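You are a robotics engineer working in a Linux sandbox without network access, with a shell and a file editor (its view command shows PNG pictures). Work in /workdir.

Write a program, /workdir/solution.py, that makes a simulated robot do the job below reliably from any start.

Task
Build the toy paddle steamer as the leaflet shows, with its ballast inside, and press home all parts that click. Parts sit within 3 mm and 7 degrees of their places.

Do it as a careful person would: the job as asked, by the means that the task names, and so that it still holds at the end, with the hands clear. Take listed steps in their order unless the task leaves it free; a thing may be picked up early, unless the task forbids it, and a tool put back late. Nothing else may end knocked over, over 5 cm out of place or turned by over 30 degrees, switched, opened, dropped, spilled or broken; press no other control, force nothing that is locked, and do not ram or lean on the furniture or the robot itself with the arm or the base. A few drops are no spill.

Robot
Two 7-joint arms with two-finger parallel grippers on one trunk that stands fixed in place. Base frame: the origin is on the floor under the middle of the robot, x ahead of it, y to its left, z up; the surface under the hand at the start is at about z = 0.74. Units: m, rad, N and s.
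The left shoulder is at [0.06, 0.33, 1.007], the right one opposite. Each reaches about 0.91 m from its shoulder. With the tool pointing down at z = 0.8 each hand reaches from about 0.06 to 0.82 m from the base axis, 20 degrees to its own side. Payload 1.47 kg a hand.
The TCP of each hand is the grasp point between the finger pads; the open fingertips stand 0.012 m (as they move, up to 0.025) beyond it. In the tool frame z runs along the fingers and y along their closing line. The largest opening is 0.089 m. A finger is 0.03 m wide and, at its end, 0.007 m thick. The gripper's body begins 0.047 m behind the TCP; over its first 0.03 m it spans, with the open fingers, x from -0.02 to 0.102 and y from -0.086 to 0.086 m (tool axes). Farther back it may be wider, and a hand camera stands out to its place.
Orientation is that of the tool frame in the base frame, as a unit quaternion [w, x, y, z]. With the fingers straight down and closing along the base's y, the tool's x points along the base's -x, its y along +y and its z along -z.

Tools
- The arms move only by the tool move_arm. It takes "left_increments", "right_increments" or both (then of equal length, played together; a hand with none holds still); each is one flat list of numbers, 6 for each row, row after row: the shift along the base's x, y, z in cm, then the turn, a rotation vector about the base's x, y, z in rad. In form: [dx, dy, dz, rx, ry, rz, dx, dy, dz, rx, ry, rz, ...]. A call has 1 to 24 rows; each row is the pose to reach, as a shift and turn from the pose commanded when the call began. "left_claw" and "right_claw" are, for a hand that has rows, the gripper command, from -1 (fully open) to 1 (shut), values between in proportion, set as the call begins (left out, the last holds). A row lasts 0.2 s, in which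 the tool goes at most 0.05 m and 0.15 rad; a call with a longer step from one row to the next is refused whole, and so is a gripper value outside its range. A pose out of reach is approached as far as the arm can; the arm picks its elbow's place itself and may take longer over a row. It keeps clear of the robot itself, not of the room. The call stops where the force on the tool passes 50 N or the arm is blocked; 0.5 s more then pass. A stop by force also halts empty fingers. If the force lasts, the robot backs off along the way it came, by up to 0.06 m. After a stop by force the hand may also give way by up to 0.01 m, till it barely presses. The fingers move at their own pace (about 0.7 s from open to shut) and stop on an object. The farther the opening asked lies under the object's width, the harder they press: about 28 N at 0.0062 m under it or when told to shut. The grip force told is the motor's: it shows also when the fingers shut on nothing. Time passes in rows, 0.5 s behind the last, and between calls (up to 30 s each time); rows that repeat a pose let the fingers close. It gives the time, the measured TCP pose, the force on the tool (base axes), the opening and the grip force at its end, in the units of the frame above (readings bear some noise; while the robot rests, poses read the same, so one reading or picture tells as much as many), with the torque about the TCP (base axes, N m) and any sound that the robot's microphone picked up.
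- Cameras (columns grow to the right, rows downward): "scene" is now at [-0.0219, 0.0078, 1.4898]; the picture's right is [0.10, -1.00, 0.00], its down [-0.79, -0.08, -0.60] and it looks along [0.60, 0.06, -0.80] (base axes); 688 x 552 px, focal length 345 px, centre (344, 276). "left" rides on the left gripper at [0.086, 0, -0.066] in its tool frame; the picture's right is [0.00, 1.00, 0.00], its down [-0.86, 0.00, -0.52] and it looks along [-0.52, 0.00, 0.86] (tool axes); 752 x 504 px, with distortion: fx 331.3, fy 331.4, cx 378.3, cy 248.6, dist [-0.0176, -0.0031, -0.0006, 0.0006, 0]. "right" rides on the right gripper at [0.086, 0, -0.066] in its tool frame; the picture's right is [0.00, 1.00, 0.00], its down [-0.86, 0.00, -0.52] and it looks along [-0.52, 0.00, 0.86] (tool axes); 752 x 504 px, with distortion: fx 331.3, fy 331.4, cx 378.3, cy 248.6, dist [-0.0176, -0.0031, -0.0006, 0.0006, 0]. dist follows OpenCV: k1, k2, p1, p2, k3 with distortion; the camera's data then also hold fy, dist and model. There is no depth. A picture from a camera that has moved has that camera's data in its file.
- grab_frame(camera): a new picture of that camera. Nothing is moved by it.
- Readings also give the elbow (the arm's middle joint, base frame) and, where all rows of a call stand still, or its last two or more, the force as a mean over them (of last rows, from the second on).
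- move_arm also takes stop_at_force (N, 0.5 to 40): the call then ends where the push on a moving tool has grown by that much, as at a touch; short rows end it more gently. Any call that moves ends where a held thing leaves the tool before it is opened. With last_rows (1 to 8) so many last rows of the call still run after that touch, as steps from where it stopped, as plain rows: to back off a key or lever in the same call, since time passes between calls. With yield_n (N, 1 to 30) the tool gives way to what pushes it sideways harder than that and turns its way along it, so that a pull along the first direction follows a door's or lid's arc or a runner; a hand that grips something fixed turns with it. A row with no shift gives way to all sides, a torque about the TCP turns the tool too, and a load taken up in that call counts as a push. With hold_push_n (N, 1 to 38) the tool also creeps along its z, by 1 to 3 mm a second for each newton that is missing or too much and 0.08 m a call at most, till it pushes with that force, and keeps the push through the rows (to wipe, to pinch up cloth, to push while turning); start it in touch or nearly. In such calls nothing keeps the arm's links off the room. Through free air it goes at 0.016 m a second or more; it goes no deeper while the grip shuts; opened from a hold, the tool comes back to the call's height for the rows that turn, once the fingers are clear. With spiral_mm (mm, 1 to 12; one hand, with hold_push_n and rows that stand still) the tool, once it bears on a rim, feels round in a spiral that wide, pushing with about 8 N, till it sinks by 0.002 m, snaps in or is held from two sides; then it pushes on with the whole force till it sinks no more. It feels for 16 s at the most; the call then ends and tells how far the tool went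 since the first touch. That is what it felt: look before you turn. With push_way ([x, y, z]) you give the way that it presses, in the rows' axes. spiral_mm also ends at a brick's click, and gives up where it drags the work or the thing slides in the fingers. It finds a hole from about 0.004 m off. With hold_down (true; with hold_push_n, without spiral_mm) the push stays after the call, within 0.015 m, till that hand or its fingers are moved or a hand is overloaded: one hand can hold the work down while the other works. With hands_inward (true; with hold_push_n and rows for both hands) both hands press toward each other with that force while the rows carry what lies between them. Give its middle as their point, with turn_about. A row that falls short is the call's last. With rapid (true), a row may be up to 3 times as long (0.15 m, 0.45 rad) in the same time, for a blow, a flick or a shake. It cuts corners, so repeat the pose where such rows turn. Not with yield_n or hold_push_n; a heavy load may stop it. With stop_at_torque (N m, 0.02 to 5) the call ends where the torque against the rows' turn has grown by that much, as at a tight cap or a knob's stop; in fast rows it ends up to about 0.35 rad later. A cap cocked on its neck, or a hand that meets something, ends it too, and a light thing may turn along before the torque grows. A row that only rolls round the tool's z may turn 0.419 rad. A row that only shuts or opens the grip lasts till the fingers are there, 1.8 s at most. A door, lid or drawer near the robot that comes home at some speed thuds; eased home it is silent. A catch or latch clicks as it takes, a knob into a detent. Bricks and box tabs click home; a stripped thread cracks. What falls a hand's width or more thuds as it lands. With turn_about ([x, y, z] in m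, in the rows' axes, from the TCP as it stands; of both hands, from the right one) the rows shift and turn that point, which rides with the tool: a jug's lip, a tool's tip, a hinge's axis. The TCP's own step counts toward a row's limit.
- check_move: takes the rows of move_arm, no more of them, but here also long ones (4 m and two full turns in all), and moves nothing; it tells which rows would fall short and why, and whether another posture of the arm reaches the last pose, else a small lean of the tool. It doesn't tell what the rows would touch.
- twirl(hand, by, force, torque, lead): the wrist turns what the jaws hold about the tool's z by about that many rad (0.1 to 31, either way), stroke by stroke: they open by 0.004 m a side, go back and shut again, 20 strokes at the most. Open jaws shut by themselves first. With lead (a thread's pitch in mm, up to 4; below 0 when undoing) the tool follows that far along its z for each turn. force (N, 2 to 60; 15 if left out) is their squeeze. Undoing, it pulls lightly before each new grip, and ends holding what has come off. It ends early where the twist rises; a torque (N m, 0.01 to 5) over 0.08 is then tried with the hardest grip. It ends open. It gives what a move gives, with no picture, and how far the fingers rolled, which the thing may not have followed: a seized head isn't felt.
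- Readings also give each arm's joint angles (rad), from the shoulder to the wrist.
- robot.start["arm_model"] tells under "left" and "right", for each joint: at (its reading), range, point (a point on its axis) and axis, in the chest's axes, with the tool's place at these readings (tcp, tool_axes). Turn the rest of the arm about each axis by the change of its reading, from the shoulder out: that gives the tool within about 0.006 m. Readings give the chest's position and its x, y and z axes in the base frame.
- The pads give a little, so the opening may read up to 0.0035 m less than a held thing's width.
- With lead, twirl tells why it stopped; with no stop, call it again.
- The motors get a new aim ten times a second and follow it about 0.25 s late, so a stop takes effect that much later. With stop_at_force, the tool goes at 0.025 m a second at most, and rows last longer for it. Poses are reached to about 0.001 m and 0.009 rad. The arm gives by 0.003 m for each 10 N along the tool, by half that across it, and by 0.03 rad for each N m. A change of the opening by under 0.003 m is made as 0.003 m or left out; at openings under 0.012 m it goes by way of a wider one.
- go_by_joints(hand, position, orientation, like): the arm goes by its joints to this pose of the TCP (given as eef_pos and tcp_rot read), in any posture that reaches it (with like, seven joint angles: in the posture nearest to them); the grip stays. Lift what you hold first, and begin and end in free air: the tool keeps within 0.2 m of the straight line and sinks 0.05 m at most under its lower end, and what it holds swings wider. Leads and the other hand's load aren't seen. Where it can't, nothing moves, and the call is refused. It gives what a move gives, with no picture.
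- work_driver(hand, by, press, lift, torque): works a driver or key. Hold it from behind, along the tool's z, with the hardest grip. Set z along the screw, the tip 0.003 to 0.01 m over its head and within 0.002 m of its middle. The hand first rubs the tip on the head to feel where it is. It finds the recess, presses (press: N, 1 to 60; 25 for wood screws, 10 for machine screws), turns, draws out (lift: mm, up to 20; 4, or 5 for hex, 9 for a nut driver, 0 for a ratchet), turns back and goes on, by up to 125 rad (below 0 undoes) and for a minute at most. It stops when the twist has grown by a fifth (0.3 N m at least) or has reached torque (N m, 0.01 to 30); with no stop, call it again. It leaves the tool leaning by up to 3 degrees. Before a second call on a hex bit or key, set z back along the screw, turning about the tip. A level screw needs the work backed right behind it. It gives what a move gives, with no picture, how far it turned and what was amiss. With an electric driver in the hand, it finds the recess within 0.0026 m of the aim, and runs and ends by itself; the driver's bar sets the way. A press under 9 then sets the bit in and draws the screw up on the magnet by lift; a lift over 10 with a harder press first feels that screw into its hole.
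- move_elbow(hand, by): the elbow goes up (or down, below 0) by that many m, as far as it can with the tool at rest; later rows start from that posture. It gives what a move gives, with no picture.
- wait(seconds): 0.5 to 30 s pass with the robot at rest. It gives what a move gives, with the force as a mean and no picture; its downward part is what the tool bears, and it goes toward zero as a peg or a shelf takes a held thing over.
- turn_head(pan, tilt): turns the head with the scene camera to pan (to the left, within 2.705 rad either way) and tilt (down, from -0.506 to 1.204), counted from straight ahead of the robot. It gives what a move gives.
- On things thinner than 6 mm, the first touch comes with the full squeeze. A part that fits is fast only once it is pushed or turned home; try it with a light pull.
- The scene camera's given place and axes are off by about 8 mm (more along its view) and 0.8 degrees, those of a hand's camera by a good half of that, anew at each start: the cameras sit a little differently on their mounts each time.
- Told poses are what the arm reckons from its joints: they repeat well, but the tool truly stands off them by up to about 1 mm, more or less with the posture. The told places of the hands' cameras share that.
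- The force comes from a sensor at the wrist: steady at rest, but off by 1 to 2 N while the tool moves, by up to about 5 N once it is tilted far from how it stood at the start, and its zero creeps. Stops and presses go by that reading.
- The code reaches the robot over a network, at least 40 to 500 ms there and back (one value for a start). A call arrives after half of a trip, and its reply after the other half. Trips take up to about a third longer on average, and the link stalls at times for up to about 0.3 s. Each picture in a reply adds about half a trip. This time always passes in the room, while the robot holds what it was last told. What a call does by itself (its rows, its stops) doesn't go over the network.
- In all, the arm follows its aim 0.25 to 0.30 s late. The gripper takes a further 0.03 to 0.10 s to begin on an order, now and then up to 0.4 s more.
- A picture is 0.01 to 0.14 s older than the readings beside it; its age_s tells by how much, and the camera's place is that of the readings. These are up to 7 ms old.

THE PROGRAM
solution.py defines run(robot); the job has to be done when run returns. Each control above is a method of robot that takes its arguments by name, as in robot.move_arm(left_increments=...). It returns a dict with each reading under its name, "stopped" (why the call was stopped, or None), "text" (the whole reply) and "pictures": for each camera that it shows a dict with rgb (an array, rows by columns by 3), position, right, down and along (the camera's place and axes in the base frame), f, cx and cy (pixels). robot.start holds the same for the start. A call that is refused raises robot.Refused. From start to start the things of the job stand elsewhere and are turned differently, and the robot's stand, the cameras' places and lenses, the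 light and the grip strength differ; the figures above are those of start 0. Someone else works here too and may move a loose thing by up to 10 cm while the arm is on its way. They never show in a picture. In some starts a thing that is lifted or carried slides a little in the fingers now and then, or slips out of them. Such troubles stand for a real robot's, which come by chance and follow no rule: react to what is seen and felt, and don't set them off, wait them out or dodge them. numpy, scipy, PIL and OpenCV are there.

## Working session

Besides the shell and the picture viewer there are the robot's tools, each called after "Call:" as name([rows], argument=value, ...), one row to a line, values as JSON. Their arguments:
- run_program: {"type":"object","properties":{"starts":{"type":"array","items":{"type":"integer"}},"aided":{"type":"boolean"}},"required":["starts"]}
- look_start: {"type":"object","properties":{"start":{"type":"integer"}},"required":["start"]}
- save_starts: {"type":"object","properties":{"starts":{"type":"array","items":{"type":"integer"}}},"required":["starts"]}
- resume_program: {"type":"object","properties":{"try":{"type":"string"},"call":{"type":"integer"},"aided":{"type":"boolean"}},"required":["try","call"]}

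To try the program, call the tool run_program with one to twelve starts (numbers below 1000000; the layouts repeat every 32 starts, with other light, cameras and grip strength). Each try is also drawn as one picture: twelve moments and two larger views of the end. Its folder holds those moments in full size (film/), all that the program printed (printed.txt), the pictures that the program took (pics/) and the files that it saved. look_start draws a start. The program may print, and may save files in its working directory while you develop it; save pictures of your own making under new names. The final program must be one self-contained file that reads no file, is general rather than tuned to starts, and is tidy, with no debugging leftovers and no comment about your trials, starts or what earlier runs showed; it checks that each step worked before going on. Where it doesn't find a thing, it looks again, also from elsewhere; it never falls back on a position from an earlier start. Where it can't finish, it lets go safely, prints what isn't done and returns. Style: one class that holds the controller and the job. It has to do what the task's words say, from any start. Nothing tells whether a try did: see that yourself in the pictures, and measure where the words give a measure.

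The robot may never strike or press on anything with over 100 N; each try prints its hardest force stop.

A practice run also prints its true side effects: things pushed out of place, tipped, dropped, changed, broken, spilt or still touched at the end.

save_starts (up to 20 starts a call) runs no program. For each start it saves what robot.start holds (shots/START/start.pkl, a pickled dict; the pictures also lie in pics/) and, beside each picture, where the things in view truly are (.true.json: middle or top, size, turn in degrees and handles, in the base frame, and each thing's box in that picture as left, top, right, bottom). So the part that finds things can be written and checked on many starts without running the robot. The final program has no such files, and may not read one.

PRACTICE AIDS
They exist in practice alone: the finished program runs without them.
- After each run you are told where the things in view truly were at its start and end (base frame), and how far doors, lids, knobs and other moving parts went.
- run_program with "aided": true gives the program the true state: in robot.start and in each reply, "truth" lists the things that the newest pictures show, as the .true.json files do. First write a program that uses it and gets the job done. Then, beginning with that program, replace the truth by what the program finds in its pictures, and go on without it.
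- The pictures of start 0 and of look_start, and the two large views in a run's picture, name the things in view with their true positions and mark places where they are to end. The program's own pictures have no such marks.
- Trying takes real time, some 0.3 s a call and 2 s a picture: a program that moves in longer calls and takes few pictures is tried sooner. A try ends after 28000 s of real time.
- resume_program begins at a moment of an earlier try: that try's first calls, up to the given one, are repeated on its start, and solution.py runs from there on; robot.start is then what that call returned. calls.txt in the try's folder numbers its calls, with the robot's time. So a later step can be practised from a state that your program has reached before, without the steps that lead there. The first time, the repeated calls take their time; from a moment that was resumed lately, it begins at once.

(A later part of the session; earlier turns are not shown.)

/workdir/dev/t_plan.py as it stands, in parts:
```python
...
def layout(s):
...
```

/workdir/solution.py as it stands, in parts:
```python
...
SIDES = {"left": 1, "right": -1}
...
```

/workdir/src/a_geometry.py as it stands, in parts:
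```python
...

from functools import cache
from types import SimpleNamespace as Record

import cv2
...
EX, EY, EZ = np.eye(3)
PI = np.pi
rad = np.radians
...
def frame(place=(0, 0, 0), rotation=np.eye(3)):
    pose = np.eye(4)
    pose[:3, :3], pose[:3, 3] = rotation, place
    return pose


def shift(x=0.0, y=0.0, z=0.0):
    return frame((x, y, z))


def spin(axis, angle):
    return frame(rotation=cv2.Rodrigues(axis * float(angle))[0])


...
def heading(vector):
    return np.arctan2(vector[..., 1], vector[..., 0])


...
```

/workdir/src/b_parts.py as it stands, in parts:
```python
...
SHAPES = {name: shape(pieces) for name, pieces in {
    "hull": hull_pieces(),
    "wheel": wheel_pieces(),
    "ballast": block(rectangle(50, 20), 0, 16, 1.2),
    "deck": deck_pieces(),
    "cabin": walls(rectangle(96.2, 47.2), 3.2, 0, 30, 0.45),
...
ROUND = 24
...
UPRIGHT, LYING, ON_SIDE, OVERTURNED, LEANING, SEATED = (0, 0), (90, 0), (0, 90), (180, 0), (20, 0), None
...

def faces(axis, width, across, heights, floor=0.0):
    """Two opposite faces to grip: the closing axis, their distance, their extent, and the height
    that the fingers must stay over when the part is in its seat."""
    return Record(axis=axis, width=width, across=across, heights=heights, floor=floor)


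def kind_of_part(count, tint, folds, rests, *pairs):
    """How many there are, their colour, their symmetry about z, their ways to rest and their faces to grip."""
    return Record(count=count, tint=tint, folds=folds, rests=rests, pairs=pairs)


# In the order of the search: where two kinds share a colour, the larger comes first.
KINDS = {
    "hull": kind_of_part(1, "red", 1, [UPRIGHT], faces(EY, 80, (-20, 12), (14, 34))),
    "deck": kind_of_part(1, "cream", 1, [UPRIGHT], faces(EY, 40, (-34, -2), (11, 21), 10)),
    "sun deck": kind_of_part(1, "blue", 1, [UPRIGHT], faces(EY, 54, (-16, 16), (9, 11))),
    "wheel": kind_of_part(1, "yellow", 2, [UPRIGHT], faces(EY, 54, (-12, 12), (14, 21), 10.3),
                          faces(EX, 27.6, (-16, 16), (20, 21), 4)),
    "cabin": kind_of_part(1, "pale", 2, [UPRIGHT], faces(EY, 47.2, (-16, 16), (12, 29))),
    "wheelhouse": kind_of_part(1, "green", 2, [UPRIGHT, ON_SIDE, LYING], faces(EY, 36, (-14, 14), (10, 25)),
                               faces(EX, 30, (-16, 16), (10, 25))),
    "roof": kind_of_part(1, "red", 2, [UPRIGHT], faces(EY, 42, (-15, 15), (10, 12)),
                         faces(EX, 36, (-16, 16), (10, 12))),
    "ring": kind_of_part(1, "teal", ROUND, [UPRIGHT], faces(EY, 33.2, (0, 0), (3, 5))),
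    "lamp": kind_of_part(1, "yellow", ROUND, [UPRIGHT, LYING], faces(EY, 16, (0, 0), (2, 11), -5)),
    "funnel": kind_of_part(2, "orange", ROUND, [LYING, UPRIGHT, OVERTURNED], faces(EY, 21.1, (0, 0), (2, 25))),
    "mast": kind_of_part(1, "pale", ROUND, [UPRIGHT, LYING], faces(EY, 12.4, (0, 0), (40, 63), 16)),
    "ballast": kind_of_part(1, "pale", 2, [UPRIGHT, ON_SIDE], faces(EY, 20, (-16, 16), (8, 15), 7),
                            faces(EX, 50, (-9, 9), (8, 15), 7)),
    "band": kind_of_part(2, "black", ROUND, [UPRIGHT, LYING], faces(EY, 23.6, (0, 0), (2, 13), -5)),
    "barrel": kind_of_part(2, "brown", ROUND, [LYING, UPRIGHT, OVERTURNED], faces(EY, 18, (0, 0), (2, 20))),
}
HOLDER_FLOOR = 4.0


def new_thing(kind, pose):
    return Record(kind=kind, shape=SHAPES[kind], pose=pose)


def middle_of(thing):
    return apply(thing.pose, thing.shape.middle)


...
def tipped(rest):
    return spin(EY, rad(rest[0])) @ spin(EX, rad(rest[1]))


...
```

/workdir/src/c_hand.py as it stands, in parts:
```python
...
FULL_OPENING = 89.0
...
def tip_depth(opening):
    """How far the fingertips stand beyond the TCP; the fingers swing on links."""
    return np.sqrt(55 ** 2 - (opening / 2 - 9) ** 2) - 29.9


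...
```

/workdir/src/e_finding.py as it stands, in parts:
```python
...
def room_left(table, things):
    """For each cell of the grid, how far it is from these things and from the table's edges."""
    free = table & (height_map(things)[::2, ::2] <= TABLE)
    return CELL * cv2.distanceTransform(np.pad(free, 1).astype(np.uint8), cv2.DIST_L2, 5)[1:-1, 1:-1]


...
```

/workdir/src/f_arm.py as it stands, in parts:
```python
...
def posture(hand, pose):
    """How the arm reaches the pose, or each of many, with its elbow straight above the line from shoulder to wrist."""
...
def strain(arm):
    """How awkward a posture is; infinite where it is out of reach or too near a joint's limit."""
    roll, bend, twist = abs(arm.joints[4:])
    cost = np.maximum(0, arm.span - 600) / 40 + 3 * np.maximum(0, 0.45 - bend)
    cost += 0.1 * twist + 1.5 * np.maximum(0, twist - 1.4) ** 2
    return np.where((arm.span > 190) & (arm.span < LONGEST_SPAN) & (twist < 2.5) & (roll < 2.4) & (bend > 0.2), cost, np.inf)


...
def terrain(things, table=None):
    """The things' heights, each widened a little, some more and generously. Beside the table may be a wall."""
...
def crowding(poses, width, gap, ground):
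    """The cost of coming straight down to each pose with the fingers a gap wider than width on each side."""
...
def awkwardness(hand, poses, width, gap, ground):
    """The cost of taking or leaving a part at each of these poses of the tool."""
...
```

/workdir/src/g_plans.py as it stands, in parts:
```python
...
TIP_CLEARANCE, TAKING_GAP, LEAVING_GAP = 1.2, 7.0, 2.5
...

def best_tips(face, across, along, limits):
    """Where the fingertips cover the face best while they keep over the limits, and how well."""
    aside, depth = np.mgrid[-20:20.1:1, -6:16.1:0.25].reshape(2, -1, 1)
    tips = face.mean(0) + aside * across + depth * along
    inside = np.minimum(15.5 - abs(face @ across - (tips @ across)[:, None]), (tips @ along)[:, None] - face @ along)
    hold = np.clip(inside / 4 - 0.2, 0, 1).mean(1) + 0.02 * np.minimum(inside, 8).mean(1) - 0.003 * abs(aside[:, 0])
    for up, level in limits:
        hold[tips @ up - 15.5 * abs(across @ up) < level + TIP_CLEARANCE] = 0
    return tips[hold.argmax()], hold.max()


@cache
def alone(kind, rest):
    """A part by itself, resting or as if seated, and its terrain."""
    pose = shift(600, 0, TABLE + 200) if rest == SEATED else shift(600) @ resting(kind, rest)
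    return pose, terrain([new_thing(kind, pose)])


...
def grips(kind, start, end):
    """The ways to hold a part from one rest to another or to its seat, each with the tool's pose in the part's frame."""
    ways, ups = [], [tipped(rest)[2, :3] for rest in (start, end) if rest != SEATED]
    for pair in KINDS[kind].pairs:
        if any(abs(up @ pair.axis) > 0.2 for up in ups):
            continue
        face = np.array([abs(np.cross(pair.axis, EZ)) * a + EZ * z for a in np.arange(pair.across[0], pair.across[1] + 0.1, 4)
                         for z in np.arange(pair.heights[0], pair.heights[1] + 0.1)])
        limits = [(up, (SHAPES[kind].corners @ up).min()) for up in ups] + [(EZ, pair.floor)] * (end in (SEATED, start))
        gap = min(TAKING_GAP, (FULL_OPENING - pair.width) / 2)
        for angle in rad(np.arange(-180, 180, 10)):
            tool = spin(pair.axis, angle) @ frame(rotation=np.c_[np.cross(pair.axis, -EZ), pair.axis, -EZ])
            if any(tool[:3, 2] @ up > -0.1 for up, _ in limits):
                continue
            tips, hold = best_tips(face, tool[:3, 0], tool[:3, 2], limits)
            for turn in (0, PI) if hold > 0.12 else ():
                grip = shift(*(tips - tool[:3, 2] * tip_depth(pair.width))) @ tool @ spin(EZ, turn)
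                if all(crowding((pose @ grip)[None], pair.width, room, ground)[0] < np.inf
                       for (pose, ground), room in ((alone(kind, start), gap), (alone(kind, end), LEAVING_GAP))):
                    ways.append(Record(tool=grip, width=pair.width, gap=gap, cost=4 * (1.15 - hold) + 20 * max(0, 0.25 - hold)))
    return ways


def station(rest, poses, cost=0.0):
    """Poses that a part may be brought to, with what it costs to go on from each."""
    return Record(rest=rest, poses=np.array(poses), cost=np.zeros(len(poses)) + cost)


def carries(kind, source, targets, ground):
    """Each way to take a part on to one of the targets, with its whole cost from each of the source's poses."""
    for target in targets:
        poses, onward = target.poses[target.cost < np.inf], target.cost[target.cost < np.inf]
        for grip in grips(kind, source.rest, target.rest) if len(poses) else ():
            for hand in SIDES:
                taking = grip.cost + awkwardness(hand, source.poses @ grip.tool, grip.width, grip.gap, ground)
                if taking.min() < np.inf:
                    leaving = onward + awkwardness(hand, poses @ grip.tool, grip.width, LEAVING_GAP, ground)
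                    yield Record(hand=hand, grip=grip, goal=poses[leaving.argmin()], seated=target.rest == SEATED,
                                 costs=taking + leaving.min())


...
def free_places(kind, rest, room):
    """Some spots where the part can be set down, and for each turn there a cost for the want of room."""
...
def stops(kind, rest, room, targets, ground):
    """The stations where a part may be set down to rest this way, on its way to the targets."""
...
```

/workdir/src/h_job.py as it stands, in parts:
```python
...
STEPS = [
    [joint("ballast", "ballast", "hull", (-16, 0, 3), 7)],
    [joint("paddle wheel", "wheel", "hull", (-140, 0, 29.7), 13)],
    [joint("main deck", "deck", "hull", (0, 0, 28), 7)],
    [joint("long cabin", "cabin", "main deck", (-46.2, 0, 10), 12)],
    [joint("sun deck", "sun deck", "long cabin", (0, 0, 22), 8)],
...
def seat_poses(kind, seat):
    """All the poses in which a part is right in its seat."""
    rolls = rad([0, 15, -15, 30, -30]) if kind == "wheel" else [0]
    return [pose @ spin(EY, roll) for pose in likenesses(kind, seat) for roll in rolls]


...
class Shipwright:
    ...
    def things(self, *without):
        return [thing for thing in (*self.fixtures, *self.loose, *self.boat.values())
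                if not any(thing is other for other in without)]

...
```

```bash
cd /workdir && python - <<'E'
p='src/b_parts.py'; s=open(p).read()
old=s[s.index("def faces("):s.index("def kind_of_part")]
new='''def faces(axis, width, across, heights, floor=-5.0, sunk=0.0, x=0.0, penalty=0.0):
    """Two opposite faces to grip: the closing axis, their distance and their extent. The fingers must stay
    over floor, and sunk higher yet in the part's seat. Faces off the part's middle lie round x."""
    points = [x * EX + a * abs(np.cross(axis, EZ)) + z * EZ
              for a in np.arange(across[0], across[1] + 0.1, 4) for z in np.arange(heights[0], heights[1] + 0.1)]
    return Record(axis=axis, width=width, points=np.array(points), floor=floor, sunk=sunk, penalty=penalty)


'''
s=s.replace(old,new)
old=s[s.index("KINDS = {"):s.index("HOLDER_FLOOR =")]
new='''KINDS = {
    "hull": kind_of_part(1, "red", 1, [UPRIGHT], faces(EY, 80, (-20, 12), (14, 34))),
    "deck": kind_of_part(1, "cream", 1, [UPRIGHT], faces(EY, 40, (-34, -2), (11, 21), 10),
                         faces(EX, 17, (0, 0), (12, 25), 10, 99, 75.8, 3)),
    "sun deck": kind_of_part(1, "blue", 1, [UPRIGHT], faces(EY, 54, (-16, 16), (9, 11), 0),
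                             faces(EX, 23, (-12, 12), (13, 19), 12, 99, 31, 2)),
    "wheel": kind_of_part(1, "yellow", 2, [UPRIGHT], faces(EY, 54, (-12, 12), (14, 21), 10.3),
                          faces(EX, 27.6, (-16, 16), (20, 21), 4)),
    "cabin": kind_of_part(1, "pale", 2, [UPRIGHT], faces(EY, 47.2, (-16, 16), (12, 29), 0)),
    "wheelhouse": kind_of_part(1, "green", 2, [UPRIGHT, ON_SIDE, LYING], faces(EY, 36, (-14, 14), (10, 25), 0),
                               faces(EX, 30, (-16, 16), (10, 25), 0)),
    "roof": kind_of_part(1, "red", 2, [UPRIGHT], faces(EY, 42, (-16, 16), (10, 12), 0),
                         faces(EX, 36, (-16, 16), (10, 12), 0)),
    "ring": kind_of_part(1, "teal", ROUND, [UPRIGHT], faces(EY, 33.2, (0, 0), (3, 5), 0)),
    "lamp": kind_of_part(1, "yellow", ROUND, [UPRIGHT, LYING], faces(EY, 16, (0, 0), (2, 11))),
    "funnel": kind_of_part(2, "orange", ROUND, [LYING, UPRIGHT, OVERTURNED], faces(EY, 21.1, (0, 0), (2, 25), 0)),
    "mast": kind_of_part(1, "pale", ROUND, [UPRIGHT, LYING], faces(EY, 12.4, (0, 0), (40, 63), 16)),
    "ballast": kind_of_part(1, "pale", 2, [UPRIGHT, ON_SIDE], faces(EY, 20, (-16, 16), (8, 15), 0, 7),
                            faces(EX, 50, (-8, 8), (8, 15), 0, 7)),
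    "band": kind_of_part(2, "black", ROUND, [UPRIGHT, LYING], faces(EY, 23.6, (0, 0), (2, 13))),
    "barrel": kind_of_part(2, "brown", ROUND, [LYING, UPRIGHT, OVERTURNED], faces(EY, 18, (0, 0), (2, 20), 0)),
}
'''
s=s.replace(old,new)
open(p,'w').write(s)
p='src/g_plans.py'; s=open(p).read()
old=s[s.index("def best_tips"):s.index("@cache\ndef alone")]
new='''def best_tips(face, tool, span, limits):
    """Where the fingertips, span apart outside, cover the face best and keep over the limits; and how well."""
    across, closing, along = tool[:3, :3].T
    aside, depth = np.mgrid[-20:20.1:1, -6:16.1:0.25].reshape(2, -1, 1)
    tips = face.mean(0) + aside * across + depth * along
    inside = np.minimum(15.5 - abs(face @ across - (tips @ across)[:, None]), (tips @ along)[:, None] - face @ along)
    hold = np.clip(inside / 4 - 0.2, 0, 1).mean(1) + 0.02 * np.minimum(inside, 8).mean(1) - 0.003 * abs(aside[:, 0])
    for up, level in limits:
        hold[tips @ up - 15.5 * abs(across @ up) - span / 2 * abs(closing @ up) < level + TIP_CLEARANCE] = 0
    return tips[hold.argmax()], hold.max()


'''
s=s.replace(old,new)
old=s[s.index("    for pair in KINDS[kind].pairs:"):s.index("def station")]
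new='''    rolls = (0, 10, -10, 16, -16) if start == end == LYING and KINDS[kind].folds == ROUND else (0,)
    for pair, roll, angle in product(KINDS[kind].pairs, rolls, range(-180, 180, 10)):
        limits = [(up, (SHAPES[kind].corners @ up).min()) for up in ups]
        if end == SEATED or start == end == UPRIGHT:
            limits.append((EZ, pair.floor + pair.sunk * (end == SEATED)))
        tool = spin(EZ, rad(roll)) @ spin(pair.axis, rad(angle)) @ frame(rotation=np.c_[np.cross(EZ, pair.axis), pair.axis, -EZ])
        if any(tool[:3, 2] @ up > -0.1 or abs(up @ pair.axis) > 0.2 for up, _ in limits):
            continue
        gap = min(3.5 if roll else TAKING_GAP, (FULL_OPENING - pair.width) / 2)
        tips, hold = best_tips(pair.points, tool, pair.width + 2 * gap + 14, limits)
        cost = pair.penalty + 4 * (1.15 - hold) + 20 * max(0, 0.25 - hold)
        for turn in (0, PI) if hold > 0.12 else ():
            grip = shift(*(tips - tool[:3, 2] * tip_depth(pair.width))) @ tool @ spin(EZ, turn)
            if all(crowding(pose @ grip, pair.width, room, ground)[0] < np.inf
                   for (pose, ground), room in ((alone(kind, start), gap), (alone(kind, end), LEAVING_GAP))):
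                ways.append(Record(tool=grip, width=pair.width, gap=gap, cost=cost))
    return ways


'''
s=s.replace(old,new)
open(p,'w').write(s)
p='src/a_geometry.py'; s=open(p).read()
s=s.replace("from functools import cache\n","from functools import cache\nfrom itertools import product\n")
open(p,'w').write(s)
E
cat > /tmp/z.py <<'E'
__name__='x'; exec(open('/workdir/dev/t_plan.py').read())
for k,a,b in (('barrel',LYING,LYING),('funnel',LYING,LYING),('deck',UPRIGHT,UPRIGHT),('sun deck',UPRIGHT,UPRIGHT),('ballast',ON_SIDE,UPRIGHT)):
    print(k,' '.join(f"{np.degrees(np.arcsin((tipped(a)@g.tool)[2,0])):.0f}/{np.degrees(np.arcsin((tipped(a)@g.tool)[2,1])):.0f}:{g.cost:.1f}" for g in grips(k,a,b)[::2]))
for s,kind,xy in ((8,'funnel',(749,147)),(9,'funnel',(829,-337)),(4,'funnel',(702,69)),(4,'barrel',(484,59)),(5,'barrel',(726,-201)),(14,'funnel',(746,52)),(14,'funnel',(739,163)),(14,'barrel',(693,-56)),(7,'barrel',(786,29))):
    S=layout(s); n=5 if kind=='funnel' else 10
    for ch in STEPS[:n]:
        for st in ch:
            S.loose=[t for t in S.loose if t.kind!=st.kind]; S.boat[st.name]=new_thing(st.kind,S.boat[st.base].pose@st.seat)
    p=min((t for t in S.loose if t.kind==kind),key=lambda t:norm(middle_of(t)[:2]-xy)); O=S.things(p); G=terrain(O,S.table); R=room_left(S.table,O)
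    gs=grips(kind,LYING,LYING)
    print(s,kind,xy,round(np.degrees(heading(p.pose[:3,2]))),'strain',[round(min(g.cost+float(strain(posture(h,p.pose@g.tool))) for g in gs),1) for h in SIDES],'take',[round(min(g.cost+awkwardness(h,(p.pose@g.tool)[None],g.width,g.gap,G)[0] for g in gs),1) for h in SIDES],
      'seat',[[round(min(g.cost+awkwardness(h,np.array(seat_poses(kind,S.boat[st.base].pose@st.seat))@g.tool,g.width,2.5,G).min() for g in grips(kind,UPRIGHT,SEATED)),1) for h in SIDES] for st in STEPS[n]], [(t.kind,round(norm(middle_of(t)-middle_of(p)))) for t in O if norm(middle_of(t)-middle_of(p))<110], S.fixtures[0].pose[:2,3])
E
timeout 500 python /tmp/z.py 2>&1 | sed 's/np.float64//g' | cut -c1-520
```

```text
barrel 60/0:2.8 -40/0:3.1 -30/0:2.7 -20/0:1.9 -10/0:0.5 0/0:0.0 10/0:0.5 20/0:1.9 30/0:2.7 40/0:3.1 50/0:3.1
funnel 60/0:2.6 -40/0:2.8 -30/0:2.5 -20/0:1.5 -10/0:0.2 0/0:0.1 10/0:0.2 20/0:1.5 30/0:2.5 40/0:2.8 50/0:2.8 -0/10:0.3 -0/-10:0.3
deck -20/0:5.7 -10/0:3.2 0/0:2.4 10/0:3.2 20/0:5.7 70/0:4.5 -50/0:4.5 -40/0:4.6 -30/0:4.5 -20/0:4.5 -10/0:4.3 0/0:3.9 10/0:4.3 20/0:4.5 30/0:4.5 40/0:4.6 50/0:4.5 60/0:4.5
sun deck 60/0:3.4 -40/0:3.6 -30/0:3.3 -20/0:2.7 -10/0:1.5 0/0:1.4 10/0:1.5 20/0:2.7 30/0:3.3 40/0:3.6 50/0:3.7 -10/0:7.6 0/0:4.5 10/0:7.6
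ballast -30/-0:4.1
8 funnel (749, 147) -62 strain [(0.3), (inf)] take [(0.3), (inf)] seat [[(0.9), (0.8)], [(1.0), (0.5)]] [('roof', 81)] [826.  24.]
9 funnel (829, -337) 96 strain [(inf), (inf)] take [(inf), (inf)] seat [[(0.6), (0.6)], [(0.6), (0.6)]] [('ring', 108)] [826. -26.]
4 funnel (702, 69) 1 strain [(0.3), (1.1)] take [(0.3), (1.1)] seat [[(0.6), (0.5)], [(0.6), (0.6)]] [] [880.  30.]
4 barrel (484, 59) -65 strain [(0.1), (0.2)] take [(3.7), (3.2)] seat [[(1.4), (1.3)], [(1.3), (1.3)]] [('hull', 92), ('ballast', 95), ('deck', 109), ('cabin', 94), ('sun deck', 104)] [880.  30.]
5 barrel (726, -201) 47 strain [(inf), (0.1)] take [(inf), (1.6)] seat [[(inf), (2.4)], [(3.0), (1.9)]] [('holder', 65), ('mast', 73), ('barrel', 106)] [822.   0.]
14 funnel (746, 52) -49 strain [(0.7), (inf)] take [(0.7), (inf)] seat [[(0.6), (1.0)], [(0.6), (1.1)]] [] [858.  62.]
14 funnel (739, 163) -62 strain [(0.3), (inf)] take [(0.3), (inf)] seat [[(0.6), (1.0)], [(0.6), (1.1)]] [] [858.  62.]
14 barrel (693, -56) 9 strain [(1.5), (0.4)] take [(1.5), (0.4)] seat [[(1.4), (1.3)], [(1.3), (1.3)]] [('barrel', 93)] [858.  62.]
7 barrel (786, 29) 47 strain [(inf), (3.5)] take [(inf), (3.6)] seat [[(2.7), (inf)], [(inf), (3.1)]] [('barrel', 92)] [896. 147.]
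```

```bash
cd /workdir && python - <<'E'
p='src/g_plans.py'; s=open(p).read()
s=s.replace("        gap = min(3.5 if roll else TAKING_GAP, (FULL_OPENING - pair.width) / 2)\n","        gap, leaving_gap = (5, 5) if roll else (min(TAKING_GAP, (FULL_OPENING - pair.width) / 2), LEAVING_GAP)\n")
s=s.replace("(alone(kind, end), LEAVING_GAP))):","(alone(kind, end), leaving_gap))):").replace("gap=gap, cost=cost))","gap=gap, leaving_gap=leaving_gap, cost=cost))").replace("grip.width, LEAVING_GAP, ground)","grip.width, grip.leaving_gap, ground)")
open(p,'w').write(s)
E
cat > /tmp/z.py <<'E'
__name__='x'; exec(open('/workdir/dev/t_plan.py').read())
for k,a,b in (('barrel',LYING,LYING),('funnel',LYING,LYING)):
    print(k,' '.join(f"{np.degrees(np.arcsin((tipped(a)@g.tool)[2,0])):.0f}/{np.degrees(np.arcsin((tipped(a)@g.tool)[2,1])):.0f}:{g.cost:.1f}" for g in grips(k,a,b)[::2]))
for s,kind,xy in ((14,'funnel',(746,52)),(4,'barrel',(484,59))):
    S=layout(s); n=5 if kind=='funnel' else 10
    for ch in STEPS[:n]:
        for st in ch:
            S.loose=[t for t in S.loose if t.kind!=st.kind]; S.boat[st.name]=new_thing(st.kind,S.boat[st.base].pose@st.seat)
    p=min((t for t in S.loose if t.kind==kind),key=lambda t:norm(middle_of(t)[:2]-xy)); O=S.things(p); G=terrain(O,S.table); R=room_left(S.table,O)
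    st=STEPS[n][0]; T=[station(SEATED,seat_poses(kind,S.boat[st.base].pose@st.seat))]
    print(free_places(kind,UPRIGHT,R)[0][:,:2].tolist())
    for it in range(2):
        T=T[:1]+[x for r in (LYING,UPRIGHT) for x in stops(kind,r,R,T,G)]
        for x in T[1:]: print(x.rest,x.cost.reshape(-1,24).min(1))
    for g in grips(kind,LYING,UPRIGHT if kind=='funnel' else LEANING):
        P=T[-1].poses@g.tool; A=T[1].poses@g.tool
        print(round(np.degrees(np.arccos(-P[0,2,2]))),[[int((strain(posture(h,Q))<9).sum()) for h in SIDES]+[int((crowding(Q,g.width,2.5,G)<9).sum())]+[int((awkwardness(h,Q,g.width,2.5,G)<9).sum()) for h in SIDES] for Q in (A,P)])
E
timeout 500 python /tmp/z.py 2>&1 | sed 's/np.float64//g' | cut -c1-520
```

```text
barrel 60/0:2.8 -40/0:3.1 -30/0:2.7 -20/0:1.9 -10/0:0.5 0/0:0.0 10/0:0.5 20/0:1.9 30/0:2.7 40/0:3.1 50/0:3.1 -10/10:3.4 -0/10:1.4 10/10:3.4 -10/-10:3.4 -0/-10:1.4 10/-10:3.4 -0/16:3.5 -0/-16:3.5
funnel 60/0:2.6 -40/0:2.8 -30/0:2.5 -20/0:1.5 -10/0:0.2 0/0:0.1 10/0:0.2 20/0:1.5 30/0:2.5 40/0:2.8 50/0:2.8 -20/10:4.5 -10/10:2.6 -0/10:0.3 10/10:2.6 20/10:4.5 -20/-10:4.5 -10/-10:2.6 -0/-10:0.3 10/-10:2.6 20/-10:4.5 -0/16:2.4 -0/-16:2.4
[[515, 10], [425, 10], [605, -125], [515, 190], [695, 10], [425, 190], [650, -170], [470, 235], [380, -35], [380, 55], [695, -215], [515, 280]]
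(90, 0) [4.53 4.53 4.74 4.59 4.53 5.   4.53 4.58 4.59 5.07 4.56 4.58]
(0, 0) [2.1  2.1  2.46 2.17 2.46 2.11 2.89 2.1  2.1  2.1  2.81 2.1 ]
(90, 0) [4.53 4.53 4.74 4.59 4.53 5.   4.53 4.58 4.59 5.07 4.56 4.58]
(0, 0) [2.1  2.1  2.46 2.17 2.46 2.11 2.89 2.1  2.1  2.1  2.81 2.1 ]
60 [[214, 198, 257, 189, 185], [31, 60, 170, 13, 33]]
50 [[207, 189, 204, 143, 136], [43, 97, 229, 28, 76]]
40 [[43, 93, 243, 38, 77], [197, 176, 196, 127, 124]]
30 [[30, 54, 192, 21, 32], [202, 182, 251, 172, 165]]
[[470, 10], [470, -80], [425, -35], [425, 55], [470, 100], [650, -80], [425, -125], [515, -170], [425, 145], [695, 10], [605, -170], [470, 190]]
(90, 0) [ inf 9.03  inf  inf 8.9  8.96 8.65 8.66 8.94 8.35 8.29 8.69]
(0, 0) [2.88 2.87 2.87 2.88 2.94 2.95 2.88 2.88 2.88 3.11 2.94 2.88]
(20, 0) [3.38 3.37 3.37 3.38 3.44 3.45 3.38 3.38 3.38 3.61 3.44 3.38]
(90, 0) [8.03 7.94 7.94 7.95 8.04 7.95 8.26 8.09 7.96 8.35 8.19 7.96]
(0, 0) [2.88 2.87 2.87 2.88 2.94 2.95 2.88 2.88 2.88 3.11 2.94 2.88]
(20, 0) [3.38 3.37 3.37 3.38 3.44 3.45 3.38 3.38 3.38 3.61 3.44 3.38]
60 [[202, 234, 250, 170, 198], [40, 41, 167, 15, 18]]
50 [[200, 224, 240, 157, 177], [74, 83, 184, 33, 44]]
40 [[150, 165, 245, 132, 144], [201, 213, 192, 119, 134]]
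40 [[209, 224, 212, 137, 152], [124, 148, 209, 90, 109]]
30 [[122, 149, 209, 87, 111], [206, 222, 213, 137, 152]]
30 [[201, 214, 197, 122, 140], [148, 166, 244, 130, 144]]
20 [[77, 83, 185, 34, 44], [200, 224, 238, 155, 175]]
10 [[41, 41, 167, 16, 18], [202, 232, 246, 167, 191]]
```

```bash
cd /workdir && (timeout 560 python dev/t_plan.py 4,5,8 > /tmp/a.txt &  timeout 560 python dev/t_plan.py 9,14,7 > /tmp/b.txt; wait); cat /tmp/a.txt /tmp/b.txt
```

```text
4 59 s hull [564.  -8.] -90 funnel r3.1 t10/80 q0.5/2.4; funnel l6.4 t10/10 q0.2/1.6 l4.4 t20/70 q-1.9/-0.7; barrel r6.5 t10/60 q-0.0/-2.1 l1.9 t30/10 q1.3/-0.8; barrel l10.0 t10/10 q-0.2/0.1 l6.8 t10/60 q-0.1/2.1 r1.9 t0/20 q0.0/-1.5
5 57 s hull [667.   2.] -34 deck l7.9 t10/10 q-0.5/-1.1 r2.8 t0/0 q-0.8/1.1; funnel r3.0 t10/80 q0.4/2.4; funnel r4.6 t20/70 q-2.0/0.8; ring r3.6 t20/20 q-0.7/-0.5; barrel r7.0 t0/0 q-1.2/0.1 l5.3 t10/80 q0.9/2.2; barrel r11.1 t10/10 q-0.5/0.0 l8.2 t10/60 q1.2/2.2 r5.4 t30/10 q0.0/-0.0 r2.9 t40/40 q-0.0/1.4
8 28 s hull [610. -66.] -177 deck l4.4 t10/10 q0.0/0.8; funnel r5.2 t0/0 q-0.4/-0.2 l3.5 t10/80 q-1.1/-2.3; funnel l5.9 t10/10 q-0.7/-1.1 r4.0 t20/70 q-1.2/-0.8; barrel r4.7 t10/80 q1.4/2.4; barrel r7.7 t10/60 q-1.9/2.2 l1.9 t0/20 q-0.1/1.1
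9 61 s hull [599. -83.] -93 funnel r4.0 t20/70 q0.7/-0.8; funnel r8.8 t16/16 q1.4/-0.0 l4.0 t20/70 q1.4/-0.9; barrel r5.9 t0/0 q-0.2/-0.2 l4.4 t10/80 q-1.1/2.4; barrel r8.0 t10/10 q0.2/-1.6 r5.7 t10/80 q1.5/-2.3
14 75 s hull [620. 112.] -90 deck l5.1 t10/10 q2.0/-1.1; funnel l4.9 t10/10 q-0.7/0.1 l3.0 t10/80 q-0.1/-2.4; funnel l6.8 t10/10 q-0.6/0.5 r4.5 t20/70 q0.5/-2.1; barrel r6.9 t10/60 q-0.1/2.3 r1.5 t20/40 q-1.2/1.3; barrel r9.1 t0/0 q0.3/0.0 l7.2 t10/60 q1.0/2.2 r1.9 t0/20 q-0.1/-1.3
7 68 s hull [732. 149.] -4 funnel r2.9 t10/80 q-0.8/2.2; funnel l6.3 t40/50 q2.1/-1.0; ring l8.0 t60/60 q-0.4/-1.9; barrel r7.8 t10/10 q0.8/0.0 l5.1 t10/80 q0.9/-2.3; barrel r10.8 t30/30 q-0.7/1.6 r5.3 t10/80 q0.6/-2.3; mast r14.1 t80/10 q-2.4/-1.2 l6.9 t20/70 q-1.0/1.0
```

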